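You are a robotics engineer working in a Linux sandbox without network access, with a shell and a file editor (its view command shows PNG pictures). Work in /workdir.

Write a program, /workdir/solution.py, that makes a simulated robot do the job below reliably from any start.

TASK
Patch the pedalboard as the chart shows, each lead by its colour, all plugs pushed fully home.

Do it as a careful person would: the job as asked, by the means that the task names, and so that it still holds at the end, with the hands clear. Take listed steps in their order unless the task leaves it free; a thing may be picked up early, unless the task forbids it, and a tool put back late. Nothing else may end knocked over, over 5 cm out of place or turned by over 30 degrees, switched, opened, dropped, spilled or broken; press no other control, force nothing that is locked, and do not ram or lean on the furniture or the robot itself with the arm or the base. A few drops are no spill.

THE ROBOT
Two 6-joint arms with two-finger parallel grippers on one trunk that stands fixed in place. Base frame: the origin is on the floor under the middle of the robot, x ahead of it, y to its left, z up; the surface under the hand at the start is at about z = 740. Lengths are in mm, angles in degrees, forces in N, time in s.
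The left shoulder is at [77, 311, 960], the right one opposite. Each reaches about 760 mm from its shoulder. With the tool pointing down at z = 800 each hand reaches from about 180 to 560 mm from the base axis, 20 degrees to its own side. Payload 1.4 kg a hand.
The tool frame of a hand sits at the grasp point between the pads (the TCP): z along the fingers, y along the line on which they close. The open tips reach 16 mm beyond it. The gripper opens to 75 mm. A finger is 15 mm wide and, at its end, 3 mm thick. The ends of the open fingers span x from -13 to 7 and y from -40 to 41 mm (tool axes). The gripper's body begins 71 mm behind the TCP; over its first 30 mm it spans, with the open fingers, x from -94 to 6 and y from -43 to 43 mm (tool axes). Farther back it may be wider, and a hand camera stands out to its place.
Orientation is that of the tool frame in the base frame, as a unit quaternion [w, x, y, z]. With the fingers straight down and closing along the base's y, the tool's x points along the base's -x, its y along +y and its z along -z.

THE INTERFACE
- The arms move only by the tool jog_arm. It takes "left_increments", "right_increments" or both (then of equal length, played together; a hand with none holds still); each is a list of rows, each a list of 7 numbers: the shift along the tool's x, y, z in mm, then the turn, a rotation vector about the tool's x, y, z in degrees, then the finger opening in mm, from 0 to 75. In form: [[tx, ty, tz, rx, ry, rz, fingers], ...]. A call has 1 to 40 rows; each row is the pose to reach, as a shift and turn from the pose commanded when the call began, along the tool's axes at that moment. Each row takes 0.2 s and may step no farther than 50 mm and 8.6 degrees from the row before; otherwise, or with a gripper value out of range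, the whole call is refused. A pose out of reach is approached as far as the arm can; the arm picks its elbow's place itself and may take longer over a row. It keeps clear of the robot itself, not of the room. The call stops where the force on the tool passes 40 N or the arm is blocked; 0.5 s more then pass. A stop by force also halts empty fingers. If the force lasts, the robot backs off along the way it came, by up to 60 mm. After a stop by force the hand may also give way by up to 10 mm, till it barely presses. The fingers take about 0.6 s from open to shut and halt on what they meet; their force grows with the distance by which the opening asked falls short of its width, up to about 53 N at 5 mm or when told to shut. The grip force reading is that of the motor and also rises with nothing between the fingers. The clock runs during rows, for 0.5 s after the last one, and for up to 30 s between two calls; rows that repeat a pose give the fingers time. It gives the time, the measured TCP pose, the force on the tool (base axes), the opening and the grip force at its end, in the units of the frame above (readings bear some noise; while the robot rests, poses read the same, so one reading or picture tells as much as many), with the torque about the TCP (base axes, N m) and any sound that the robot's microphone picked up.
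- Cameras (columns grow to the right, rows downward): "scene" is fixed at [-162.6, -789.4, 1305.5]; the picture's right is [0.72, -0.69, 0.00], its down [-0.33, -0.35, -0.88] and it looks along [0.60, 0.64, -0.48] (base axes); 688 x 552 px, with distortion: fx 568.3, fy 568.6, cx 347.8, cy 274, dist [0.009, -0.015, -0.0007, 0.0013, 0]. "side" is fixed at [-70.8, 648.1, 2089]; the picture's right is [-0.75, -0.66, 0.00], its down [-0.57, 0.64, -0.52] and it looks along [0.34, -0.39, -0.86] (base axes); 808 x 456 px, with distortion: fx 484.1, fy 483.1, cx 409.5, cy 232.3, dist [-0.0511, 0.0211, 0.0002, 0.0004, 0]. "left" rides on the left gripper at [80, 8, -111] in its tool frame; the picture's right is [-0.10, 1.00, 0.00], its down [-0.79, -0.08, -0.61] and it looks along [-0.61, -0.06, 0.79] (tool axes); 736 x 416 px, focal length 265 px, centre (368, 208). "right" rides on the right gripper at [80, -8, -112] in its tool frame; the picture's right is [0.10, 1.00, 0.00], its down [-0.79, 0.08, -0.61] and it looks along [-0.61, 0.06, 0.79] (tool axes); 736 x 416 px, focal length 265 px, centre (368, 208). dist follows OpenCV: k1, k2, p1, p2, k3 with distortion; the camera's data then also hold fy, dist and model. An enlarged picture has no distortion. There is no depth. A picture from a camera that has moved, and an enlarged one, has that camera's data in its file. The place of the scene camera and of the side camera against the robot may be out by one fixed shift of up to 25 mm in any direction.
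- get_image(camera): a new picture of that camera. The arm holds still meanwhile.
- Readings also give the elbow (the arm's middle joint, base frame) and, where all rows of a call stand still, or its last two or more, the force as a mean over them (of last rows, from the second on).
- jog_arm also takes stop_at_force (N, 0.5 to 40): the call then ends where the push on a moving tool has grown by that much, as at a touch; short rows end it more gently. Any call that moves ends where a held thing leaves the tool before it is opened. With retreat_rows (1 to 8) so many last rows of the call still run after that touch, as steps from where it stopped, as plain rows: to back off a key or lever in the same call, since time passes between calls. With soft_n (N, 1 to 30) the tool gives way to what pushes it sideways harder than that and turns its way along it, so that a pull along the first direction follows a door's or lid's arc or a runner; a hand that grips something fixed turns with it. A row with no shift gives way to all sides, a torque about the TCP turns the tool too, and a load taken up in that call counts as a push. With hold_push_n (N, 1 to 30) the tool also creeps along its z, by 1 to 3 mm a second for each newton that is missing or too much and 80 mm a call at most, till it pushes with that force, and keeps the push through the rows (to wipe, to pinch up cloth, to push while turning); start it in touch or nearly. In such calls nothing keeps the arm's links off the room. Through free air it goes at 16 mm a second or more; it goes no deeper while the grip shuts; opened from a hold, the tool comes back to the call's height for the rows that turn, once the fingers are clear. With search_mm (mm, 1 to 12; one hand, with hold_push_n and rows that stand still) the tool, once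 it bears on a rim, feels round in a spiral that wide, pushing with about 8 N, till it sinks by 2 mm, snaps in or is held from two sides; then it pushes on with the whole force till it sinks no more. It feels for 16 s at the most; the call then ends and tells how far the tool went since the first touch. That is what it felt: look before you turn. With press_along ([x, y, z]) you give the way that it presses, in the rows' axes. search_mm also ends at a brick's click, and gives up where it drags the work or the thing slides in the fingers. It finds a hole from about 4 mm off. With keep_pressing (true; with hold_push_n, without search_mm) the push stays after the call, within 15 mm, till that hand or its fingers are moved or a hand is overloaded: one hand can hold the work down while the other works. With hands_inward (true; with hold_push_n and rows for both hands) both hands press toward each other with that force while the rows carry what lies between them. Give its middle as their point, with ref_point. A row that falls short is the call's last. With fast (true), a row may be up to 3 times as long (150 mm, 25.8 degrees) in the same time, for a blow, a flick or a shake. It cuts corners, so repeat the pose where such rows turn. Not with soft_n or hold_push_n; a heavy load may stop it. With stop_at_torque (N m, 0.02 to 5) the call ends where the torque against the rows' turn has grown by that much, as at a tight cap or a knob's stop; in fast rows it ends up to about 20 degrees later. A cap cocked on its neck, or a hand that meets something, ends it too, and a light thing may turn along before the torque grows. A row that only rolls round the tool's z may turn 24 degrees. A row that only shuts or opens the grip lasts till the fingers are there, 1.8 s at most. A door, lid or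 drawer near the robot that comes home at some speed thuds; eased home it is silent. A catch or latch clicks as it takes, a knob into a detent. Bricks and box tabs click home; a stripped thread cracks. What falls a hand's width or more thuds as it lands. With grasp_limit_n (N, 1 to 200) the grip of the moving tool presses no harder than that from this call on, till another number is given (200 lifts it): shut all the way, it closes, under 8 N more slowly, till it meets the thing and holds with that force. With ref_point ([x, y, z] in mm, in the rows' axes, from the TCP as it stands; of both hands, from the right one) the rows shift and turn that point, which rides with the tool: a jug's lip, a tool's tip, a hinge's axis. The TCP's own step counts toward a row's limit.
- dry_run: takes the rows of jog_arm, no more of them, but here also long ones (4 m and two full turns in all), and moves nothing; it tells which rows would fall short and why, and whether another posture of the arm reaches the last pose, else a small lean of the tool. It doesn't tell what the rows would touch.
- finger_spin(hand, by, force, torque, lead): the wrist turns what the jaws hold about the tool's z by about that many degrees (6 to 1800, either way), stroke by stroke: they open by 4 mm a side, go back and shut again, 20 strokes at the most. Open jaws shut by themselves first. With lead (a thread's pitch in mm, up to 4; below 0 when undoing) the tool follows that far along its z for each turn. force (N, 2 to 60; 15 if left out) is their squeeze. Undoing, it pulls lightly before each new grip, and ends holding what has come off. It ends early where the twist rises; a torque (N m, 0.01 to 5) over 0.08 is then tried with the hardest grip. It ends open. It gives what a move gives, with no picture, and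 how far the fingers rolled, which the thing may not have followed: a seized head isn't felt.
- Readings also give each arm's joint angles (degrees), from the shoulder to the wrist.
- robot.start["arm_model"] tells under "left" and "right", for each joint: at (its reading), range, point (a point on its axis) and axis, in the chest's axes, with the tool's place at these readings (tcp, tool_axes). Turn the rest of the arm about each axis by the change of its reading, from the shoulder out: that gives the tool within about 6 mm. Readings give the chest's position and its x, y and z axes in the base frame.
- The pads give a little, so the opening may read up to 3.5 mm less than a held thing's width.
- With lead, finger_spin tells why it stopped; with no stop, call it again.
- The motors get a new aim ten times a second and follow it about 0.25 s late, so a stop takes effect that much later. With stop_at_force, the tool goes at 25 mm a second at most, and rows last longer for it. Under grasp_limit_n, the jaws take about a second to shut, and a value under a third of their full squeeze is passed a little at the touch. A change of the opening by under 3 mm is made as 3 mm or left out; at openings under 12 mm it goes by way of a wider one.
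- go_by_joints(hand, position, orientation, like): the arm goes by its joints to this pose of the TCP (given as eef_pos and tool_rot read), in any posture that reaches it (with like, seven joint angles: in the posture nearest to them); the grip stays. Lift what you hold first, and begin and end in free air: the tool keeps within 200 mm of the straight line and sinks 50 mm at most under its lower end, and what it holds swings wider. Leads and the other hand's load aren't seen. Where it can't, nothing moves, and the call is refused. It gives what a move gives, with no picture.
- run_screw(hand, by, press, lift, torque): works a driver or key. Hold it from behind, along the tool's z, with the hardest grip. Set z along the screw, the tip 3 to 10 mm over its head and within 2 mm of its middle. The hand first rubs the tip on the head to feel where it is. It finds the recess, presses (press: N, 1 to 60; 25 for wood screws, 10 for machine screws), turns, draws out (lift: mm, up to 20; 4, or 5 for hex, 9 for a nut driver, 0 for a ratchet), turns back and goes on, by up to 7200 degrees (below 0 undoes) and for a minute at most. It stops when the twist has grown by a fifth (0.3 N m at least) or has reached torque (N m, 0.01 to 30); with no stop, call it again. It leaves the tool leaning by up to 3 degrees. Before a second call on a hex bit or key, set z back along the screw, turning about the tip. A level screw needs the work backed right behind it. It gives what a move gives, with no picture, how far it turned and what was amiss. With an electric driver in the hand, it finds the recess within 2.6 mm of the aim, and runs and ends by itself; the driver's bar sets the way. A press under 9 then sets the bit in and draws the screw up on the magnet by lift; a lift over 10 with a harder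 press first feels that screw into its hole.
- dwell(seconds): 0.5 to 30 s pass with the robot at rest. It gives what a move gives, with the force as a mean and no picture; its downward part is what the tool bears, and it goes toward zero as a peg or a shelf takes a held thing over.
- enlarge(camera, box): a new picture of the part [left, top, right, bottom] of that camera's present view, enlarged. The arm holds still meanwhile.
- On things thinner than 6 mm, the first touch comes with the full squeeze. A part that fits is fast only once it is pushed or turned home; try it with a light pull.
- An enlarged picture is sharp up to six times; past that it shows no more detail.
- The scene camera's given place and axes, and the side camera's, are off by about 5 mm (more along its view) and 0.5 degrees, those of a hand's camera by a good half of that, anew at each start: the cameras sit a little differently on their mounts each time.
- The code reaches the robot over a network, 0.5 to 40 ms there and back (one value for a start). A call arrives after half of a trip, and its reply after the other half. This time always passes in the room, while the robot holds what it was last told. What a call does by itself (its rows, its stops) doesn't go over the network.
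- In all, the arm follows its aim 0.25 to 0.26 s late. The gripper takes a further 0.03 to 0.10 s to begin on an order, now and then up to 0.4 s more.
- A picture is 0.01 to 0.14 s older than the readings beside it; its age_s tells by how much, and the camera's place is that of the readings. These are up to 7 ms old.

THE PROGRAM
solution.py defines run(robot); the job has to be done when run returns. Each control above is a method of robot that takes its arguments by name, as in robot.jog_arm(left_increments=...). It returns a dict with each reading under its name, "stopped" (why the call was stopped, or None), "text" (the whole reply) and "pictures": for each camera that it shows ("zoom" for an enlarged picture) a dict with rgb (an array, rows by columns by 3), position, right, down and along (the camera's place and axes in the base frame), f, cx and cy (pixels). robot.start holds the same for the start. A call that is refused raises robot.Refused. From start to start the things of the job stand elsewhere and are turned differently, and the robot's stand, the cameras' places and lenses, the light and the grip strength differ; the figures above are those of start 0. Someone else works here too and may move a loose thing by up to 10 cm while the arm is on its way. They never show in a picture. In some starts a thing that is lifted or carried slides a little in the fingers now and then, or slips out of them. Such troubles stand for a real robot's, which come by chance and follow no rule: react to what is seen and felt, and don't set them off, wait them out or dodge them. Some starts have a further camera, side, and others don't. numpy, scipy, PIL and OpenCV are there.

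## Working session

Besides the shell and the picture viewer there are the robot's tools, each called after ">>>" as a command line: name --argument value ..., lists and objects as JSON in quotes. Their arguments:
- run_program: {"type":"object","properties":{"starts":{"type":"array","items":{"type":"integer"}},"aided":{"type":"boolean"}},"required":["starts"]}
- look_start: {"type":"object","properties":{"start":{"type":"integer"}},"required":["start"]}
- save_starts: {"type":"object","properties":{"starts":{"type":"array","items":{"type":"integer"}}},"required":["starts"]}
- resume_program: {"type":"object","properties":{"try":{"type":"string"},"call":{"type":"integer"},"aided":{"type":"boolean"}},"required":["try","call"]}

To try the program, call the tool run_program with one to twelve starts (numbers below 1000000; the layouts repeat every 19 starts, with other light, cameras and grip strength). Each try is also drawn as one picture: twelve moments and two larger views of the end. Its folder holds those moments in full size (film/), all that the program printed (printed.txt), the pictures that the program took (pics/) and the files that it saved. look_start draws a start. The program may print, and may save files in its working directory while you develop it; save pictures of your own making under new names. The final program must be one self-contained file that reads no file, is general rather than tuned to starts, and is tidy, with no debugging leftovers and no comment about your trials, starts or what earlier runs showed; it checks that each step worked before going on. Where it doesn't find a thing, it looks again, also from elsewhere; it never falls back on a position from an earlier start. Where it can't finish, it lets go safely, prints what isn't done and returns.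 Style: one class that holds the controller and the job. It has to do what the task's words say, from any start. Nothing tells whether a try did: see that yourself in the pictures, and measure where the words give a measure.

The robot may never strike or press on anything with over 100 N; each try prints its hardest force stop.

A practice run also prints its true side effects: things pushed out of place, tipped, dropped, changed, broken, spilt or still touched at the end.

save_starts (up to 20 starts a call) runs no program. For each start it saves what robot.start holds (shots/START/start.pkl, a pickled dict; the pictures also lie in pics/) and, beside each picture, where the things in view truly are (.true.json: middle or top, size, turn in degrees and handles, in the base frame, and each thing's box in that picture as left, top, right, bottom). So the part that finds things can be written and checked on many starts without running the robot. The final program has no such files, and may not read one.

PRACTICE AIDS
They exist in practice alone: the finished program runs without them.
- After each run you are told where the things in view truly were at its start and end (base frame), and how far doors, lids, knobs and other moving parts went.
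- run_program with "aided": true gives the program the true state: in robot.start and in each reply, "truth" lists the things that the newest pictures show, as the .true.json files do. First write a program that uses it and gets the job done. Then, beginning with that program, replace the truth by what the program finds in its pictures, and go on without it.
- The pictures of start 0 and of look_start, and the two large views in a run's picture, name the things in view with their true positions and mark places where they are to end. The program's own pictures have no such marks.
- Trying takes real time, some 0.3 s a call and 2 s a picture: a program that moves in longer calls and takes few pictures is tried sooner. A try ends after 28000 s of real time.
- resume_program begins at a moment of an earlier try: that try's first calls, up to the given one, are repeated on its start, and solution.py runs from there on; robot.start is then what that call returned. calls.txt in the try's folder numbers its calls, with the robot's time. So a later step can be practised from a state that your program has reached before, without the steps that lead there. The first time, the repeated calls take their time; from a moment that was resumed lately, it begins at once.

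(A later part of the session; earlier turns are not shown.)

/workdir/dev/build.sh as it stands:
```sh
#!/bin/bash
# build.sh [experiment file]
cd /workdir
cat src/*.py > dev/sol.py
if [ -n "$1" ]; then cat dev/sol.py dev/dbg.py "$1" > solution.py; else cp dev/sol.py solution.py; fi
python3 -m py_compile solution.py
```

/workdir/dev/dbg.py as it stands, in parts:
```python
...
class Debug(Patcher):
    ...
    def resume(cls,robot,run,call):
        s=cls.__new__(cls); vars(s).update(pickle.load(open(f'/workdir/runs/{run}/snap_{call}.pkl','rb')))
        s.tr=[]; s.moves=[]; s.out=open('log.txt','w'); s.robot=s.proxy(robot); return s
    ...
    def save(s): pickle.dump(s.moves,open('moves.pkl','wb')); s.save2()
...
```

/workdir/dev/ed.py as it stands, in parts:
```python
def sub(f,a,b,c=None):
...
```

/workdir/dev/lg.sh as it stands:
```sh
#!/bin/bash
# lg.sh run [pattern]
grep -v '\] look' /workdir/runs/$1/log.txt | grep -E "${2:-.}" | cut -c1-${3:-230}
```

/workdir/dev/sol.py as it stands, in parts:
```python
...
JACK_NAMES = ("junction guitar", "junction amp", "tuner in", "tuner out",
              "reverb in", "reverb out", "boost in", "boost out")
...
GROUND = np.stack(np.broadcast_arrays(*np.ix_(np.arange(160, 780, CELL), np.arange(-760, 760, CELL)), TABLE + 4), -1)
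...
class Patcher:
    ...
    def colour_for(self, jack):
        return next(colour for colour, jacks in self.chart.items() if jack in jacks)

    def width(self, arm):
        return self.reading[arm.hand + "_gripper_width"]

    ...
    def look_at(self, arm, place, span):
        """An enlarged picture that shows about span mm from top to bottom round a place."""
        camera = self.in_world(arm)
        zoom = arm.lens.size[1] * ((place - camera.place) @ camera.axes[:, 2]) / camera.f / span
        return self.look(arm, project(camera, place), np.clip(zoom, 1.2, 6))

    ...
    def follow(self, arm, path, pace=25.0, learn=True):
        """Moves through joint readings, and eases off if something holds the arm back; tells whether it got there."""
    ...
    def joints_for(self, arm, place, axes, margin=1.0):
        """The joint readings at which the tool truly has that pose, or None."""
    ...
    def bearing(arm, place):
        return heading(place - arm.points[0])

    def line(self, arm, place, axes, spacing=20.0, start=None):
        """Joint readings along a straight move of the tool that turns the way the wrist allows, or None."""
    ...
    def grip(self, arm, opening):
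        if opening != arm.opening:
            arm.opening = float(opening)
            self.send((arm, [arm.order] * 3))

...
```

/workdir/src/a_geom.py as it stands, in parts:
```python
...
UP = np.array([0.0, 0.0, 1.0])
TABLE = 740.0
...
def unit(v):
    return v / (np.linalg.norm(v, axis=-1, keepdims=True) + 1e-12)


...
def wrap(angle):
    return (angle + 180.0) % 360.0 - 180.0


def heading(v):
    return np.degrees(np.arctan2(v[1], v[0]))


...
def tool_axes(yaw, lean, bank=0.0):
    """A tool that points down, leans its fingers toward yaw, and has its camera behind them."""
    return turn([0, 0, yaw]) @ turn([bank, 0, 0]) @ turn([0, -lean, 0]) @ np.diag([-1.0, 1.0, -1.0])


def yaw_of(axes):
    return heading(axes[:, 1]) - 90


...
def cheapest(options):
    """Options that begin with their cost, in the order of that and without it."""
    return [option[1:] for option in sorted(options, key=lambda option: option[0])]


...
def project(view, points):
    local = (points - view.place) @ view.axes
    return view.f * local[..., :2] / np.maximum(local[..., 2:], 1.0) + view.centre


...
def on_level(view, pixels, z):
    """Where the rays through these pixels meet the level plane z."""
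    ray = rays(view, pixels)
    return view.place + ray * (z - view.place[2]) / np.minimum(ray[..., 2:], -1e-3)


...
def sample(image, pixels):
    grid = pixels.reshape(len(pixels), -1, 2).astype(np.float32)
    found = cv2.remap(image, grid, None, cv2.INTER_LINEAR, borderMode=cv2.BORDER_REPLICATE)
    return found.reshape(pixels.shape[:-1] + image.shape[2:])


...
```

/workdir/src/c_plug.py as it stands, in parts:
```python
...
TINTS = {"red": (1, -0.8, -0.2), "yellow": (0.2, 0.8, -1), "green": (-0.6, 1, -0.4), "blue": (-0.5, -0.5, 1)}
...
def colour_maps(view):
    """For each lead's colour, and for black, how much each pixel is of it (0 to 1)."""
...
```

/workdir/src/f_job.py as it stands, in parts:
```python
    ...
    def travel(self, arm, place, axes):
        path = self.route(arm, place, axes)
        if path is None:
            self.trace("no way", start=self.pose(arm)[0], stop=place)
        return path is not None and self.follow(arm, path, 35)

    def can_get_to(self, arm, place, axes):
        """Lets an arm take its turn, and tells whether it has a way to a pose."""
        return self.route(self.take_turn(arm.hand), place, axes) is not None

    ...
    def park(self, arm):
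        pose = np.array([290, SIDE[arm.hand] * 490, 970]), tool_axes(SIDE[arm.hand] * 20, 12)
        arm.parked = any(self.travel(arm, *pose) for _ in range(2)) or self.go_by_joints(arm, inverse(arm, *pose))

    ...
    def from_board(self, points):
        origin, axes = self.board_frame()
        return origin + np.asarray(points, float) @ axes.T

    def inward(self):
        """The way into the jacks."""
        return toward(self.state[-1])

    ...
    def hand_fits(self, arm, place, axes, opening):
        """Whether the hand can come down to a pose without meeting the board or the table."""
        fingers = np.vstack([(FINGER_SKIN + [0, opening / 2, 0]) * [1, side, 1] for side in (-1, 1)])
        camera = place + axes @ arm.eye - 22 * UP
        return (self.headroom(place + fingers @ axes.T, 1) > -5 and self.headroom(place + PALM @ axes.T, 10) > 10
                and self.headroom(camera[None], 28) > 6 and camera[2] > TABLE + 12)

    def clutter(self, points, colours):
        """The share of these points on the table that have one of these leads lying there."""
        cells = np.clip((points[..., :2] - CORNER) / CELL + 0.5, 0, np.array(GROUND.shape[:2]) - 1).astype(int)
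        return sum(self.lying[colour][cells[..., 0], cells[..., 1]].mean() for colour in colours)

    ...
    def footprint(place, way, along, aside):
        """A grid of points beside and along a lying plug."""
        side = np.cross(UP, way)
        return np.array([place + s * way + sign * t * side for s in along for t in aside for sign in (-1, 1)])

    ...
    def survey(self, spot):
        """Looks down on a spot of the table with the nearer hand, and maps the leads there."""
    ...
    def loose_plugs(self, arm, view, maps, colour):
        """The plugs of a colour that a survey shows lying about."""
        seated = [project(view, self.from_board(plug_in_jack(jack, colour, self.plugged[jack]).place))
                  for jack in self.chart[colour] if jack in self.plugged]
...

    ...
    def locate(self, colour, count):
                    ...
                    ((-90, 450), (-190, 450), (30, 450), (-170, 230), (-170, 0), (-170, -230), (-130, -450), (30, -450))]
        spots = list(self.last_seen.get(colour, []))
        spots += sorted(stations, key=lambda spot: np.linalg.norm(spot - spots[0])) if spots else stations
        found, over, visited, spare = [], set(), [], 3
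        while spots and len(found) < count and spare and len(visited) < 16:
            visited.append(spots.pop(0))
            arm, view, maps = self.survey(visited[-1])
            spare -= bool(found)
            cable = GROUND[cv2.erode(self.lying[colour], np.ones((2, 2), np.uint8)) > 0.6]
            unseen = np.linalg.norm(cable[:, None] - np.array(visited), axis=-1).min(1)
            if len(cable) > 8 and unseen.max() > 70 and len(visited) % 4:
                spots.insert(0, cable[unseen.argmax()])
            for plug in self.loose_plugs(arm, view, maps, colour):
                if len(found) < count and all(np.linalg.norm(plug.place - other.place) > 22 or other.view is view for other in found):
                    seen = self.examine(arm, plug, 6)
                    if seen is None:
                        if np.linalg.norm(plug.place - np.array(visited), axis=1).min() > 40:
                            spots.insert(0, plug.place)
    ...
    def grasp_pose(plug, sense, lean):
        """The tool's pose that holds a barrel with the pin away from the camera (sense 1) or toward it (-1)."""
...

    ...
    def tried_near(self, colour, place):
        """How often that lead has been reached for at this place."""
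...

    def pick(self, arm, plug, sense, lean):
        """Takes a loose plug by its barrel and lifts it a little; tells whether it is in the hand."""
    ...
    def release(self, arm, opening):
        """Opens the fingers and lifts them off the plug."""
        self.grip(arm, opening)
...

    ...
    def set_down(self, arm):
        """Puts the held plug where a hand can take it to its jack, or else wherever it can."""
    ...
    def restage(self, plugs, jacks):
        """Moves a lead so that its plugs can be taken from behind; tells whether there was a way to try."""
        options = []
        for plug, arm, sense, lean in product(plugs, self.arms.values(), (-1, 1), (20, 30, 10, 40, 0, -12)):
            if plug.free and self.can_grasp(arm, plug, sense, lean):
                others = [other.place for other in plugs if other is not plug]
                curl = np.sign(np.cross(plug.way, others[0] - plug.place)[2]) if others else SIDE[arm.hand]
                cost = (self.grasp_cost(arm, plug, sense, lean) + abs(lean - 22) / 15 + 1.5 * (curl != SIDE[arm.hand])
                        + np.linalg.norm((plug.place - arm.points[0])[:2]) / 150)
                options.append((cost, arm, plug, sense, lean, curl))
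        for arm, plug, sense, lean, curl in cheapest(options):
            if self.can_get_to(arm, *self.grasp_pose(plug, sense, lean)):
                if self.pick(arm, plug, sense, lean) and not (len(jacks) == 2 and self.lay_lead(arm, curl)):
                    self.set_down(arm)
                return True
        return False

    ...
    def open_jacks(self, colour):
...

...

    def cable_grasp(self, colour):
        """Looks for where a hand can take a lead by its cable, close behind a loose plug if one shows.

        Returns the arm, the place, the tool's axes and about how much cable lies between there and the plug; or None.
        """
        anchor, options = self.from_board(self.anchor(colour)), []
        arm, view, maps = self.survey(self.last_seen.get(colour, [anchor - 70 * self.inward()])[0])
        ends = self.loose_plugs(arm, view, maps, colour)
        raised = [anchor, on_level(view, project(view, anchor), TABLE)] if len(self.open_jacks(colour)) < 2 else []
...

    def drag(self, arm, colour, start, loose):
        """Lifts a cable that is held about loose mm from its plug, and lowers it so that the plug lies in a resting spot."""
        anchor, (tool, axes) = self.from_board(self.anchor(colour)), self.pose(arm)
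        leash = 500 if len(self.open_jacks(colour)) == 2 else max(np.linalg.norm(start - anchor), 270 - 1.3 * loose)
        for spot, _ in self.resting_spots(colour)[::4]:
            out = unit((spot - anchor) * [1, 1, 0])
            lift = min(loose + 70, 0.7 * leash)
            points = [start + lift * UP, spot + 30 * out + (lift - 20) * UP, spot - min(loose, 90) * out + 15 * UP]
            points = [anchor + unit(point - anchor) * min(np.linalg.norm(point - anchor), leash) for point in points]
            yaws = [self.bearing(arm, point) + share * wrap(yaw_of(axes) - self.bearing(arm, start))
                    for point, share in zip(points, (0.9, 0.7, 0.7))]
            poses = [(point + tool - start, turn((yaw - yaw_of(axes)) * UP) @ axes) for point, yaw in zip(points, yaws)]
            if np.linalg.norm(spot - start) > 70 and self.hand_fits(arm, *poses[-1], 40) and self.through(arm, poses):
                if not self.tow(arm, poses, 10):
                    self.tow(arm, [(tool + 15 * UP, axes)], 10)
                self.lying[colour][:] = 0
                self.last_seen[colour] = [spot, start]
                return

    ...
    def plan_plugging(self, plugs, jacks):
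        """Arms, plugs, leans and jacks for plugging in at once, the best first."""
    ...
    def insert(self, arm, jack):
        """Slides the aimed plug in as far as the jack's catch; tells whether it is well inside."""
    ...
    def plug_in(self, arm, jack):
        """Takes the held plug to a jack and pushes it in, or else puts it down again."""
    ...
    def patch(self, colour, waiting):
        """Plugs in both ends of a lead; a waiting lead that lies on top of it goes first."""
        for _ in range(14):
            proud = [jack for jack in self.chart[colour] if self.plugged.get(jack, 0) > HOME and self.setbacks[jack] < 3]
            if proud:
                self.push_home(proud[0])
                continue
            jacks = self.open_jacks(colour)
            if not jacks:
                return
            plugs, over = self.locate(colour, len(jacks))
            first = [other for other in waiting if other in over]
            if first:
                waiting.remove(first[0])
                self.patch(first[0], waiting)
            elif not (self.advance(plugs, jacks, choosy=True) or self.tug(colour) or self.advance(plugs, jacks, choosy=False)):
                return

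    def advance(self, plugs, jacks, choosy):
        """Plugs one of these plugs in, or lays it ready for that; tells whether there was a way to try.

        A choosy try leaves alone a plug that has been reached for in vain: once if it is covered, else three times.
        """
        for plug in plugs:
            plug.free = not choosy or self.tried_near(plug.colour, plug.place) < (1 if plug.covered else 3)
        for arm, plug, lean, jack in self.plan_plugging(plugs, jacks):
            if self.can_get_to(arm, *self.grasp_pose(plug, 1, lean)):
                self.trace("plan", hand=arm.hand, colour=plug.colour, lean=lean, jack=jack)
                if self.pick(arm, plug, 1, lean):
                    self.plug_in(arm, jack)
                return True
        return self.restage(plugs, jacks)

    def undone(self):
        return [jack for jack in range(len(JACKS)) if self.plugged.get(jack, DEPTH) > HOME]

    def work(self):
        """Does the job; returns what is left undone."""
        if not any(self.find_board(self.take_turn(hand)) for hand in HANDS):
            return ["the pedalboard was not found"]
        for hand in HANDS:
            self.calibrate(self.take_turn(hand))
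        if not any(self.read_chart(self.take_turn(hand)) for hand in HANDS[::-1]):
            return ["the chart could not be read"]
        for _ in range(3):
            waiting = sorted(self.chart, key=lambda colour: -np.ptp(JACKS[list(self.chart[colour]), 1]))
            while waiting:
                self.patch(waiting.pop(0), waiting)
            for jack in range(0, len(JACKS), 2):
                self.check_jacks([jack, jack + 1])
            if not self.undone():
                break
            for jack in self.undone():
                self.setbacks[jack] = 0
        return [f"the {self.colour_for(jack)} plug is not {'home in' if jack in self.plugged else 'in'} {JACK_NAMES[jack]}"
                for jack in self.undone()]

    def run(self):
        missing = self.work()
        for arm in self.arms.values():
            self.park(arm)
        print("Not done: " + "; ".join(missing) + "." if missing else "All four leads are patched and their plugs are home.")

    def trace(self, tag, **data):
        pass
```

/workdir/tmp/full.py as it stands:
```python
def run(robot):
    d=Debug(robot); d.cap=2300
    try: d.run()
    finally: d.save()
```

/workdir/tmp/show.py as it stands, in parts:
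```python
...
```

View /workdir/tmp/v.jpg

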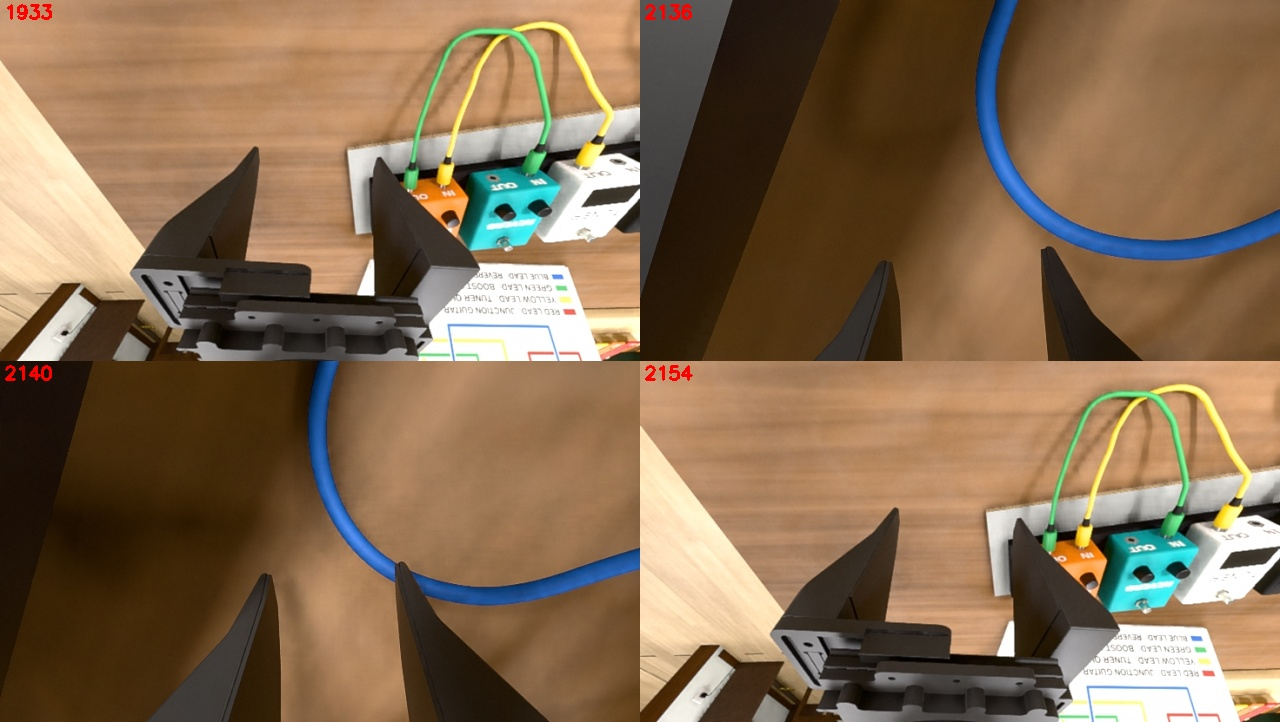

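```bash
cd /workdir && sed -n '/^\[17[5-9][0-9]\]/,/^\[186[0-9]\]/p' runs/035_start28/log.txt | cut -c1-200 | awk '/rehearsal/{n++; if(n%6!=1) next} {print}' | head -50; python3 tmp/show.py 035_start28 1779,1780,1815,1816 2 640
```

```text
[1754] look hand=left
[1754] board step=[-0.06 -0.05  0.04 -1.33 -0.74  0.52] agree=191 sought=219 sd=[0.08 0.16 0.08 0.23 0.21 0.24]
[1755] look hand=left
[1755] board step=[ 0.04 -0.01  0.01  0.15  0.02  0.02] agree=64 sought=80 sd=[0.1  0.16 0.08 0.14 0.14 0.19]
[1755] inspect jack=0 gap=-0.58 share=0.66 place=[-17.22  -0.26   0.21] way=[1.   0.01 0.02]
[1755]    TRUE ([466.0, -52.0, 789.0], -81.0, [(array([-3.8,  0.2,  0. ]), 90, -81.0)])
[1755] SNAP locate {'colour': 'red'}
[1763] look hand=right
[1771] look hand=left
[1775] look hand=left
[1779] look hand=left
[1780] look hand=left
[1780] examine place=[200.   326.88 748.95] yaw=122.75 slope=0.69 score=0.88 share=0.83 crossed=0
[1780] located colour=red plugs=[(array([200., 327., 749.]), 123)] over=set()
[1781] rehearsal text=left hand would fall short: row 24.. (row 24: the arm would meet the robot's body; short by 3.0 mm and 8.0 degrees; no clear posture reaches the last pose from here) count=28
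[1787] rehearsal text=left hand would fall short: row 5.. (row 5: the arm would meet the robot's body; short by 5.0 mm and 3.0 degrees; no clear posture reaches the last pose from here) count=33
[1793] rehearsal text=left hand would fall short: row 26.. (row 26: the arm would meet the robot's body; short by 6.0 mm and 0.0 degrees; no clear posture reaches the last pose from here; it does with
[1799] rehearsal text=left hand would fall short: row 35.. (row 35: the arm would meet the robot's body; short by 8.0 mm and 0.0 degrees; no clear posture reaches the last pose from here) count=38
[1805] rehearsal text=left hand would fall short: row 7.. (row 7: the arm would meet the robot's body; short by 5.0 mm and 1.0 degrees; no clear posture reaches the last pose from here; it does with t
[1805] no way start=[231.11 292.43 902.  ] stop=[200.   326.88 900.  ]
[1810] no way start=[231.11 292.43 902.  ] stop=[200.   326.88 900.  ]
[1814] look hand=left
[1815] rehearsal text=left hand would fall short: row 4.. (row 4: the arm would meet the robot's body; short by 4.0 mm and 3.0 degrees; no clear posture reaches the last pose from here) count=24
[1821] rehearsal text=left hand would fall short: row 4.. (row 4: the arm would meet the robot's body; short by 21.0 mm and 6.0 degrees; no clear posture reaches the last pose from here) count=29
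[1827] rehearsal text=left hand would fall short: row 25 (row 25: the arm would meet the robot's body; short by 17.0 mm and 0.0 degrees; no clear posture reaches the last pose from here; it does with 
[1833] rehearsal text=left hand would fall short: row 33.. (row 33: the arm would meet the robot's body; short by 18.0 mm and 1.0 degrees; no clear posture reaches the last pose from here) count=35
[1838] look hand=left
[1838] board step=[-0.18 -0.11  0.32  1.31 -0.31  0.45] agree=162 sought=197 sd=[0.09 0.19 0.1  0.32 0.24 0.35]
[1839] look hand=left
[1839] board step=[-0.01  0.02  0.    0.15  0.06 -0.09] agree=45 sought=51 sd=[0.11 0.19 0.09 0.17 0.15 0.23]
[1839] inspect jack=0 gap=-0.6 share=0.63 place=[-17.2   -0.25   0.18] way=[1.   0.   0.02]
[1839]    TRUE ([466.0, -52.0, 789.0], -81.0, [(array([-3.8,  0.2,  0. ]), 90, -81.0)])
[1840] look hand=left
[1840] board step=[ 0.01  0.03  0.01  0.08  0.01 -0.1 ] agree=61 sought=62 sd=[0.1  0.17 0.08 0.15 0.15 0.21]
[1840] inspect jack=1 gap=-0.49 share=0.7 place=[-17.31   0.1    0.1 ] way=[1.   0.   0.03]
[1840]    TRUE ([466.0, -52.0, 789.0], -81.0, [(array([-4.1, -0.3,  0. ]), 90, -82.0)])
[1844] look hand=left
[1844] board step=[ 0.24  0.11 -0.   -0.4   0.85 -0.87] agree=212 sought=249 sd=[0.07 0.17 0.08 0.22 0.16 0.23]
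[1845] look hand=left
[1845] board step=[-0.   -0.01 -0.01  0.2  -0.02 -0.06] agree=73 sought=90 sd=[0.1  0.15 0.09 0.17 0.09 0.21]
[1845] inspect jack=2 gap=0.0 share=0.0 place=[-17.8   0.    0. ] way=[1. 0. 0.]
[1845]    TRUE ([466.0, -52.0, 789.0], -81.0, [])
[1846] look hand=left
[1846] board step=[ 0.02  0.   -0.02  0.11  0.01 -0.06] agree=80 sought=114 sd=[0.09 0.14 0.08 0.16 0.1  0.2 ]
[1846] inspect jack=3 gap=-0.48 share=0.76 place=[-17.32  -0.13   0.13] way=[1.   0.01 0.01]
[1846]    TRUE ([466.0, -52.0, 789.0], -81.0, [(array([-4.8, -0.4,  0. ]), 90, 99.0)])
[1853] look hand=right
[1853] board step=[-0.06 -0.07  0.01  0.31 -0.2  -0.04] agree=185 sought=231 sd=[0.08 0.18 0.1  0.24 0.2  0.23]
[1854] look hand=right
[1854] board step=[ 0.    0.   -0.02  0.05  0.04 -0.12] agree=79 sought=106 sd=[0.09 0.15 0.09 0.18 0.08 0.21]
```

View /workdir/tmp/v.jpg

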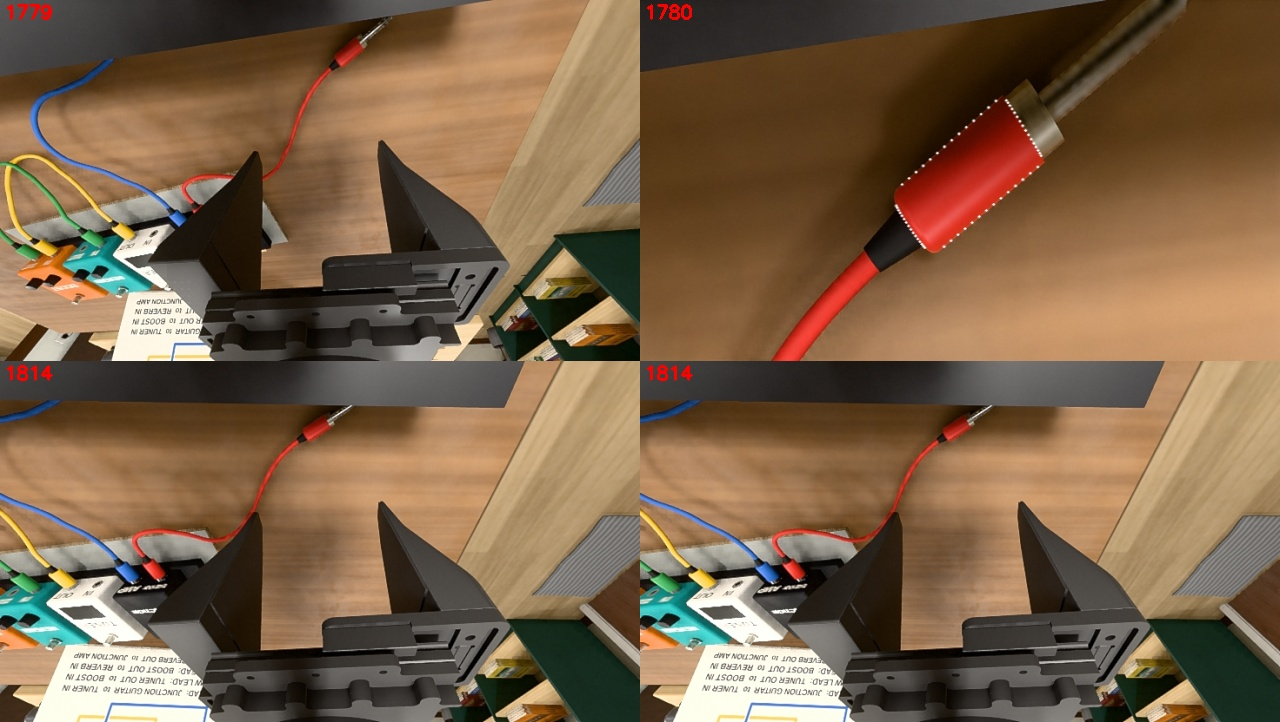

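```bash
cd /workdir && cat dev/ed.py && cat > tmp/e1.py <<'EOF'
import sys; sys.path.insert(0,'dev')
from ed import sub
sub('f_job.py','    def cable_grasp(self, colour):','    def drag(self, arm, colour, start, loose):','''    def mapped_cable(self, colour):
        return GROUND[cv2.erode(self.lying[colour], np.ones((2, 2), np.uint8)) > 0.6]

    def cable_grasp(self, colour, plugs):
        """Looks for where a hand can take a lead by its cable, close behind a loose plug if one shows.

        Returns the arm, the place, the tool's axes and about how much cable lies between there and the plug; or None.
        """
        anchor, options = self.from_board(self.anchor(colour)), []
        known = [plug.place for plug in plugs] or self.mapped_cable(colour)
        arm, view, maps = self.survey(np.median(known, 0) if len(known) else anchor - 70 * self.inward())
        ends = self.loose_plugs(arm, view, maps, colour)
        raised = [anchor, on_level(view, project(view, anchor), TABLE)] if len(self.open_jacks(colour)) < 2 else []
        for place, way in stretches(self.mapped_cable(colour)):
            if (place[0] < 225 or any(np.linalg.norm(place - end.place) < 34 for end in ends)
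                    or any(np.linalg.norm((place - point)[:2]) < 70 for point in raised)):
                continue
            loose = min((np.linalg.norm(end.place - place) + 60 * (1 - unit(end.place - place) @ end.way) for end in ends),
                        default=max(40, 290 - np.linalg.norm(place - anchor)))
            cost = (60 * self.clutter(self.footprint(place, way, range(-10, 11, 2), range(9, 20, 2)), TINTS)
                    + 60 * self.clutter(self.footprint(place, way, range(-10, 11, 2), range(0, 9, 2)), set(TINTS) - {colour})
                    + loose / 20 + 3 * self.tried_near(colour, place) + max(0, 270 - place[0]) / 15)
            for arm, sense, skew, lean in product(self.arms.values(), (-1, 1), (0, -35, 35), (12, 30, -8)):
                axes = tool_axes(heading(sense * way) + skew, lean)
                options.append((cost + abs(lean - 12) / 20 + abs(skew) / 20 + abs(wrap(yaw_of(axes) - self.bearing(arm, place))) / 60
                                + np.linalg.norm((place - arm.points[0])[:2]) / 200, arm, place, axes, loose))
        for arm, place, axes, loose in cheapest(options):
            tool = place - 2 * UP - axes @ [6, 0, 16]
            if (self.hand_fits(arm, tool, axes, 30) and all(self.joints_for(arm, tool + rise * UP, axes, 5) is not None for rise in (0, 60))
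                    and self.can_get_to(arm, tool, axes)):
                return arm, place, axes, loose
        return None

    def tug(self, colour, plugs):
        """Takes a lead by its cable and lays its loose end in the open; tells whether there was a way to try."""
        grasp = self.cable_grasp(colour, plugs)
        if grasp is None:
            return False
        arm, place, axes, loose = grasp
        self.reached_for[colour].append(place)
        self.trace("tug", hand=arm.hand, place=place, yaw=yaw_of(axes), loose=loose)
        self.grip(arm, 34)
        tips = 2 * UP + axes @ [6, 0, 16]
        for rise, doubt in ((60, 45), (20, 18)):
            if not self.travel(arm, place - tips + rise * UP, axes):
                return True
            view, near = self.look_at(arm, place, 110), GROUND[np.linalg.norm(GROUND - place, axis=-1) < doubt]
            cable = near[sample(colour_maps(view)[colour], project(view, near)[None])[0] > 0.6]
            options = [(np.linalg.norm(middle - place) + 20 * abs(way @ axes[:, 1]), middle) for middle, way in stretches(cable)
                       if abs(way @ axes[:, 1]) < 0.8 and self.hand_fits(arm, middle - tips, axes, 30)]
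            if not options:
                return True
            place, = cheapest(options)[0]
        self.follow(arm, self.line(arm, place - tips, axes, 8) or [arm.q], 8, learn=False)
        self.grip(arm, 0)
        self.trace("tugging", w=self.width(arm))
        if 1.5 < self.width(arm) < 6:
            self.drag(arm, colour, place, loose)
        self.release(arm, 40)
        return True

''')
sub('f_job.py','            cable = GROUND[cv2.erode(self.lying[colour], np.ones((2, 2), np.uint8)) > 0.6]\n            unseen','            cable = self.mapped_cable(colour)\n            unseen')
sub('f_job.py','self.tug(colour) or','self.tug(colour, plugs) or')
sub('f_job.py','    def advance(self, plugs, jacks, choosy):','    def undone(self):','''    def advance(self, plugs, jacks, choosy):
        """Plugs one of these plugs in, or lays it ready for that; tells whether there was a way to try.

        A choosy try leaves alone a plug that has been reached for in vain: once if it is covered, else three times.
        Turning a lead's first plug far swings the other one toward the robot's stand, so such a lead is rather laid anew.
        """
        for plug in plugs:
            plug.free = not choosy or self.tried_near(plug.colour, plug.place) < (1 if plug.covered else 3)
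        ready = [plug for plug in plugs if len(jacks) < 2 or plug.way @ self.inward() > 0.4 or self.setbacks[plug.colour] > 3]
        return self.take_to_jack(ready, plugs, jacks) or self.restage(plugs, jacks) or self.take_to_jack(plugs, plugs, jacks)

    def take_to_jack(self, choice, plugs, jacks):
        """Plugs in one plug from a choice of a lead's loose plugs; tells whether there was a way to try."""
        for arm, plug, lean, jack in self.plan_plugging(plugs, jacks):
            if any(plug is chosen for chosen in choice) and self.can_get_to(arm, *self.grasp_pose(plug, 1, lean)):
                self.trace("plan", hand=arm.hand, colour=plug.colour, lean=lean, jack=jack)
                if self.pick(arm, plug, 1, lean):
                    self.plug_in(arm, jack)
                return True
        return False

''')
sub('f_job.py','''            if self.can_get_to(arm, *self.grasp_pose(plug, sense, lean)):
                if self.pick''','''            if self.can_get_to(arm, *self.grasp_pose(plug, sense, lean)):
                self.setbacks[plug.colour] += 1
                if self.pick''')
sub('f_job.py','    def run(self):','    def trace(self','''    def run(self):
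        try:
            missing = self.work()
        except self.robot.Refused as refusal:
            missing = [f"the robot refused a call ({refusal})"] + self.shortfalls()
        for arm in self.arms.values():
            if arm.held:
                self.set_down(arm)
            self.park(arm)
        print("Not done: " + "; ".join(missing) + "." if missing else "All four leads are patched and their plugs are home.")

''')
sub('f_job.py','''        return [f"the {self.colour_for(jack)} plug is not {'home in' if jack in self.plugged else 'in'} {JACK_NAMES[jack]}"
                for jack in self.undone()]
''','''        return self.shortfalls()
''')
sub('f_job.py','''    def work(self):''','''    def shortfalls(self):
        return [f"the {colour} plug is not {'home in' if jack in self.plugged else 'in'} {JACK_NAMES[jack]}"
                for colour, jacks in self.chart.items() for jack in jacks if jack in self.undone()]

    def work(self):''')
sub('f_job.py','["the pedalboard was not found"]','["no lead is patched, as the pedalboard was not found"]')
sub('f_job.py','["the chart could not be read"]','["no lead is patched, as the chart could not be read"]')
EOF
python3 tmp/e1.py && cat src/c_plug.py
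```

```text
def sub(f,a,b,c=None):
    f='/workdir/src/'+f
    s=open(f).read()
    if c is None:
        assert s.count(a)==1,(a,s.count(a)); s=s.replace(a,b)
    else:
        assert s.count(a)==1,(a,s.count(a))
        i=s.index(a); j=s.index(b,i); s=s[:i]+c+s[j:]
    open(f,'w').write(s)


# ---------------------------------------------------------------- the plugs
# A plug is the middle of its coloured barrel (place) and the way its pin points (way).

BOOT, REAR, FRONT, COLLAR, TIP = -24.0, -14.1, 12.8, 17.8, 46.4  # along its axis
RADIUS, FILLET, BOOT_RADIUS = 7.07, 2.0, 4.34
DEPTH = TIP - COLLAR
CATCH, HOME = 11.0, 1.3  # how far a plug stands out at the jack's catch, and at the most when it counts as home
TINTS = {"red": (1, -0.8, -0.2), "yellow": (0.2, 0.8, -1), "green": (-0.6, 1, -0.4), "blue": (-0.5, -0.5, 1)}


def ramp(values, low, high):
    return np.clip((values - low) / (high - low), 0, 1)


def colour_maps(view):
    """For each lead's colour, and for black, how much each pixel is of it (0 to 1)."""
    hue, sat, val = hsv_of(view.rgb, 0.6)
    wood = hue[(hue > 20) & (hue < 37) & (sat > 0.38) & (sat < 0.7)]
    wood = np.median(wood) if len(wood) > 500 else 30
    vivid, pale = ramp(sat, 0.2, 0.34) * ramp(sat * val, 0.1, 0.18), ramp(sat, 0.08, 0.16) * ramp(val, 0.5, 0.65)
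    tests = {"red": (ramp(np.abs(wrap(hue - 1)), 12, 7), vivid),
             "yellow": (ramp(hue - wood, 7, 12) * ramp(hue, 70, 62), ramp(sat, 0.3, 0.44) * ramp(sat * val, 0.24, 0.38)),
             "green": (ramp(np.abs(hue - 134), 32, 22), vivid),
             "blue": (ramp(np.abs(hue - 220), 22, 14), vivid)}
    maps, highlight = {"black": ramp(val, 0.45, 0.22)}, np.ones((2 * int(view.f / 36) + 1,) * 2, np.uint8)
    for colour, (match, strong) in tests.items():
        maps[colour] = match * np.maximum(strong, pale * cv2.morphologyEx(match * strong, cv2.MORPH_CLOSE, highlight))
    return maps


def other_leads(maps, colour):
    return np.minimum(sum(maps[other] for other in TINTS if other != colour), 1)


def moved(plug, step):
    """A plug shifted by step[:3], with its pin swung and raised by step[3:] degrees."""
    side = unit(np.cross(plug.up, plug.way))
    way = unit(plug.way + np.radians(step[3] * side + step[4] * np.cross(plug.way, side)))
    return Record(**{**vars(plug), "place": plug.place + step[:3], "way": way})


def plug_outline(eye, plug, behind, sides):
    """Points on the rim of the barrel's colour as seen from eye: place, tangent and outward direction."""
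    sight = eye - plug.place
    near = sight - plug.way * (sight @ plug.way)
    lift = RADIUS / max(np.linalg.norm(near), 1.5 * RADIUS)
    near = unit(near)
    side = np.cross(plug.way, near)

    def ring(*degrees):
        angles = np.radians(np.hstack(degrees))[:, None]
        return np.cos(angles) * near + np.sin(angles) * side

    front = ring(np.linspace(-62, 62, 16))
    rear = ring(np.linspace(105, 138, 6), np.linspace(222, 255, 6)) if behind else front
    grazing = sight - (REAR + FILLET) * plug.way - (RADIUS - FILLET) * rear
    slant = np.clip(np.arctan2(np.abs((rear * grazing).sum(1)), np.abs(grazing @ plug.way)), 0, 1.4)[:, None]
    normal = np.cos(slant) * rear - np.sin(slant) * plug.way
    parts = [(FRONT * plug.way + (RADIUS - (0.05 if behind else 0.5)) * front, np.cross(plug.way, front), plug.way),
             ((REAR + FILLET) * plug.way + (RADIUS - FILLET) * rear + FILLET * normal, np.cross(plug.way, rear), normal)]
    if behind:
        boot = ring(np.linspace(-70, 70, 14))
        parts.append((REAR * plug.way + BOOT_RADIUS * boot, np.cross(plug.way, boot), -boot))
    for sign in (-1, 1) if sides else ():
        out = lift * near + sign * np.sqrt(1 - lift ** 2) * side
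        parts.append((np.linspace(REAR + 3, FRONT - 1.5, 14)[:, None] * plug.way + RADIUS * out, plug.way, out))
    points, tangents, outward = (np.vstack(column) for column in zip(*(np.broadcast_arrays(*part) for part in parts)))
    return points + plug.place, tangents, outward


def fit_plug(view, plug, spread, hidden=None, sides=True):
    """Fits a plug to its barrel's edges; spread is the prior of the step for moved(), and share tells how well."""
    behind = unit(view.place - plug.place) @ plug.way < -0.35
    step, share = fit_outline(view, lambda x: plug_outline(view.place, moved(plug, x), behind, sides),
                              TINTS[plug.colour], spread, np.zeros(5), hidden)
    return Record(**{**vars(moved(plug, step)), "share": share})


def best_fit(fits, enough):
    """The first of these fits whose share is enough, or else the best; a later one has to be clearly better."""
    best = None
    for fit in fits:
        best = fit if best is None or fit.share > best.share + 0.05 else best
        if best.share > enough:
            break
    return best


# Where to probe a plug: along, aside, toward the eye, and the weights of the lead's colour and of black there.
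PROBES = np.array([(s, t, np.sqrt(49 - t * t), 0.04, 0) for s in (-10.5, -5, 0, 5, 10.5) for t in (-5, 0, 5)]
                  + [(s, t, 0, -0.04, 0) for s in (-9, 0, 9) for t in (-10, 10)]
                  + [(15.8, t, 6, -0.06, 0) for t in (-3, 0, 3)] + [(s, 0, 3, -0.04, -0.02) for s in (27, 33, 39)]
                  + [(-15.5, t, 0, -0.02, 0) for t in (-8.5, 8.5)]
                  + [(s, 0, 3, -0.03, 0.07) for s in (-18.5, -21)] + [(s, 0, 1, 0.08, 0) for s in (-28, -32)])


def best_plug(view, maps, colour, place, ways):
    """The best-matching plug that lies near a place along one of these ways; what other leads hide counts in part."""
    ways = ways[:, None, None]
    sight = view.place - place
    near = unit(sight - ways * (ways @ sight)[..., None])
    shifts = np.array([(s, t) for s in (-7, -3.5, 0, 3.5, 7) for t in (-1.5, 0, 1.5)])[None, :, None]
    places = place + shifts[..., :1] * ways + shifts[..., 1:] * np.cross(ways, near)
    at = project(view, places + PROBES[:, :1] * ways + PROBES[:, 1:2] * np.cross(ways, near) + PROBES[:, 2:3] * near)
    score = sample(maps[colour], at) @ PROBES[:, 3] + sample(maps["black"], at) @ PROBES[:, 4]
    score += 0.6 * sample(maps["others"], at) @ np.maximum(PROBES[:, 3:].max(1), 0)
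    score -= 0.1 * (~inside(view, at[..., np.abs(PROBES[:, 0]) < 25, :], 0)).sum(-1)
    way, shift = np.unravel_index(score.argmax(), score.shape)
    return Record(colour=colour, place=places[way, shift, 0], way=ways[way, 0, 0], up=UP, score=score.max())


def find_plugs(view, maps, colour, level=TABLE + RADIUS, slopes=(0,)):
    """The plugs of a colour in a view, if they lie near that level; the clearest first."""
    maps, own = dict(maps, others=other_leads(maps, colour)), (maps[colour] > 0.5).astype(np.uint8)
    bridged = cv2.morphologyEx(own, cv2.MORPH_CLOSE, np.ones((2 * int(view.f / 32) + 1,) * 2, np.uint8))
    mask = cv2.morphologyEx(own | bridged & (maps["others"] > 0.3), cv2.MORPH_CLOSE, np.ones((3, 3), np.uint8))
    depth = cv2.distanceTransform(mask, cv2.DIST_L2, 5)
    peaks = np.argwhere((depth >= 2) & (depth >= cv2.dilate(depth, np.ones((5, 5), np.uint8))))[:, ::-1]
    thick = depth[peaks[:, 1], peaks[:, 0]]
    places = on_level(view, peaks, level)
    thick = thick * ((places - view.place) @ view.axes[:, 2]) / view.f
    ways = np.array([unit(toward(yaw) + UP * np.tan(np.radians(slope))) for yaw in range(0, 360, 8) for slope in slopes])
    plugs, tried = [], []
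    likely = np.flatnonzero((thick > 4.2) & (thick < 13) & (np.linalg.norm(places - view.place, axis=1) < 520))
    for n in likely[np.argsort(np.abs(thick[likely] - 8))]:
        if len(tried) < 30 and all(np.linalg.norm(places[n] - other) > 5 for other in tried):
            tried.append(places[n])
            plugs.append(best_plug(view, maps, colour, places[n], ways))
    plugs.sort(key=lambda plug: -plug.score)
    return [plug for n, plug in enumerate(plugs)
            if plug.score > 0.58 and all(np.linalg.norm(plug.place - other.place) > 13.5 for other in plugs[:n])]


def lies_under(lead, other):
    """Whether one lead passes under another: it is then seen in more pieces where they meet."""
    masks = [(colour > 0.4).astype(np.uint8) for colour in (lead, other)]
    pieces = []
    for mine, theirs in (masks, masks[::-1]):
        _, labels, stats, _ = cv2.connectedComponentsWithStats(mine)
        touching = np.unique(labels[(mine & cv2.dilate(theirs, np.ones((7, 7), np.uint8))) > 0])
        pieces.append((stats[touching, cv2.CC_STAT_AREA] > 12).sum())
    return pieces[0] > pieces[1]


def plug_in_jack(jack, colour, gap=0.0):
    """A plug that stands out of a jack by gap more than when home, in the board's frame."""
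    return Record(colour=colour, place=JACKS[jack] - [COLLAR + gap, 0, 0], way=np.array([1.0, 0, 0]), up=UP)


def cover_plug(mask, view, plug, length=TIP):
    """Marks what a plug hides in a view."""
    side = unit(np.cross(plug.way, view.place - plug.place))
    rim = [plug.place + along * plug.way + radius * out for out in (side, -side, np.cross(side, plug.way), np.cross(plug.way, side))
           for along, radius in ((BOOT, 5), (REAR, 9), (COLLAR, 9), (length, 4.5))]
    cv2.fillConvexPoly(mask, cv2.convexHull(np.round(project(view, np.array(rim))).astype(np.int32)), 1)
```

```bash
cd /workdir && cat > tmp/e2.py <<'EOF'
import sys; sys.path.insert(0,'dev')
from ed import sub
sub('c_plug.py','def plug_in_jack(jack, colour, gap=0.0):','''def stretches(cable):
    """The middles and ways of the short, plain stretches among points that lie on a cable."""
    for point in cable[::max(1, len(cable) // 60)]:
        near = cable[np.linalg.norm(cable - point, axis=1) < 13]
        if len(near) >= 8:
            sizes, ways = np.linalg.svd(near - near.mean(0), full_matrices=False)[1:]
            if sizes[1] < 0.45 * sizes[0]:
                yield near.mean(0), ways[0]


def plug_in_jack(jack, colour, gap=0.0):''')
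sub('f_job.py','    def run(self):','    def trace(self','''    def run(self):
        missing = self.work()
        for arm in self.arms.values():
            self.park(arm)
        print("Not done: " + "; ".join(missing) + "." if missing else "All four leads are patched and their plugs are home.")

''')
sub('f_job.py','''    def shortfalls(self):''','    def work(self):','')
sub('f_job.py','''        return self.shortfalls()
''','''        return [f"the {self.colour_for(jack)} plug is not {'home in' if jack in self.plugged else 'in'} {JACK_NAMES[jack]}"
                for jack in self.undone()]
''')
EOF
python3 tmp/e2.py; sed -i 's/d.cap=2300/d.cap=4000/' tmp/full.py
grep SNAP runs/035_start28/log.txt | tail -5
cat > tmp/r1.py <<'EOF'
def run(robot):
    d=Debug.resume(robot,'035_start28',1755); d.cap=3200
    try:
        d.patch('red',[]); d.patch('blue',[])
        for arm in d.arms.values(): d.park(arm)
    finally: d.save()
EOF
dev/build.sh tmp/r1.py
```

```text
[1652] SNAP plug_in {'hand': 'left', 'jack': 0}
[1717] SNAP drive_home {'hand': 'left', 'jack': 0}
[1755] SNAP locate {'colour': 'red'}
[1861] SNAP locate {'colour': 'blue'}
[2147] SNAP locate {'colour': 'blue'}
```

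>>> resume_program --try "035_start28" --call 1755 --aided true

```text
start 28: the program ran to its end; ended at 1772 s after 722 calls; force stops 0; side effects: none; picture: runs/036_start28/film.png
truly, at the start (base frame, mm): red pedal lead middle [407.0, 406.0, 743.0]; red patch plug middle [297.0, 392.0, 747.0], turned -72.0 degrees; red patch plug middle [310.0, 352.0, 747.0], turned -72.0 degrees; yellow pedal lead middle [421.0, -446.0, 743.0]; yellow patch plug middle [319.0, -491.0, 747.0], turned -55.0 degrees; yellow patch plug middle [343.0, -525.0, 747.0], turned -55.0 degrees; green pedal lead middle [541.0, -568.0, 743.0]; green patch plug middle [430.0, -578.0, 747.0], turned -74.0 degrees; green patch plug middle [442.0, -618.0, 747.0], turned -74.0 degrees; blue pedal lead middle [599.0, 395.0, 743.0]; blue patch plug middle [488.0, 390.0, 747.0], turned -77.0 degrees; blue patch plug middle [498.0, 349.0, 747.0], turned -77.0 degrees; pedalboard middle [462.0, -53.0, 789.0], turned -81.0 degrees; patching work board middle [447.0, -55.0, 751.0], turned -81.0 degrees
truly, at the end (base frame, mm): red pedal lead middle [295.0, 204.0, 764.0]; red patch plug middle [383.0, 107.0, 787.0], turned -81.0 degrees; red patch plug middle [190.0, 334.0, 747.0], turned 35.0 degrees; yellow pedal lead middle [320.0, -127.0, 764.0]; yellow patch plug middle [430.0, -190.0, 787.0], turned 99.0 degrees; yellow patch plug middle [405.0, -32.0, 787.0], turned 99.0 degrees; green pedal lead middle [325.0, -174.0, 766.0]; green patch plug middle [436.0, -229.0, 787.0], turned 99.0 degrees; green patch plug middle [415.0, -91.0, 787.0], turned 100.0 degrees; blue pedal lead middle [329.0, -45.0, 785.0]; blue patch plug middle [421.0, -130.0, 787.0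], turned -82.0 degrees; blue patch plug middle [389.0, 67.0, 787.0], turned -80.0 degrees
truly, parts that move: teal box right lid wing turns from 90 (shut) to 0 (open) degrees: 0 at the start, 0 to 0 on the way, 0 at the end; teal box lid turns from 90 (shut) to 0 (open) degrees: 0 at the start, 0 to 0 on the way, 0 at the end
```

```bash
cd /workdir && dev/lg.sh 036_start28 'located|tug|plan|lay |no way|stage|held back|stop|inspect|picked' 200 | head -60; cat runs/036_start28/printed.txt | tail
```

```text
[1789] located colour=red plugs=[(array([200., 327., 749.]), 123)] over=set()
[1824] no way start=[230.97 293.37 901.58] stop=[200.01 326.51 900.  ]
[1829] no way start=[230.97 293.37 901.58] stop=[200.01 326.51 900.  ]
[1931] located colour=blue plugs=[] over=set()
[1939] tug hand=right place=[283.75 -13.12 744.  ] yaw=40.85 loose=173.55
[1951] tugging w=0.5
[2025] located colour=blue plugs=[] over=set()
[2033] tug hand=right place=[295.91   6.82 744.  ] yaw=55.57 loose=194.2
[2045] tugging w=0.5
[2119] located colour=blue plugs=[] over=set()
[2132] tug hand=right place=[248.86 -25.23 744.  ] yaw=-0.32 loose=141.4
[2144] tugging w=3.2
[2176] located colour=blue plugs=[(array([209.,  69., 753.]), 139)] over=set()
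[2252] picked w=13.2 F=[-0.2 -1.3  2.9] place=[ 0.91 -0.    9.74] way=[0.98 0.   0.19] sense=-1 lean=-12 pinned=False
[2264] stage place=[334.07 272.94 746.9 ] way=59.68 springs=(0, -18, 18)
[2299] located colour=blue plugs=[(array([325., 274., 749.]), 67)] over=set()
[2303] plan hand=right colour=blue lean=37 jack=5
[2327] picked w=12.4 F=[-3.6 -6.9  3. ] place=[ 1.58  0.   16.47] way=[-0.8  0.   0.6] sense=1 lean=37 pinned=False
[2440] stop text=stopped in row 10 (right hand): the arm was blocked; the commanded pose is now the measured one
[2444] stop text=stopped in row 12 (right hand): the arm was blocked; the commanded pose is now the measured one
[2448] stop text=stopped in row 12 (right hand): the arm was blocked; the commanded pose is now the measured one
[2452] stop text=stopped in row 11 (right hand): the arm was blocked; the commanded pose is now the measured one
[2456] stop text=stopped in row 11 (right hand): the arm was blocked; the commanded pose is now the measured one
[2471] inspect jack=5 gap=-0.22 share=0.6 place=[-17.58   0.4    0.36] way=[ 1.   -0.01  0.01]
```

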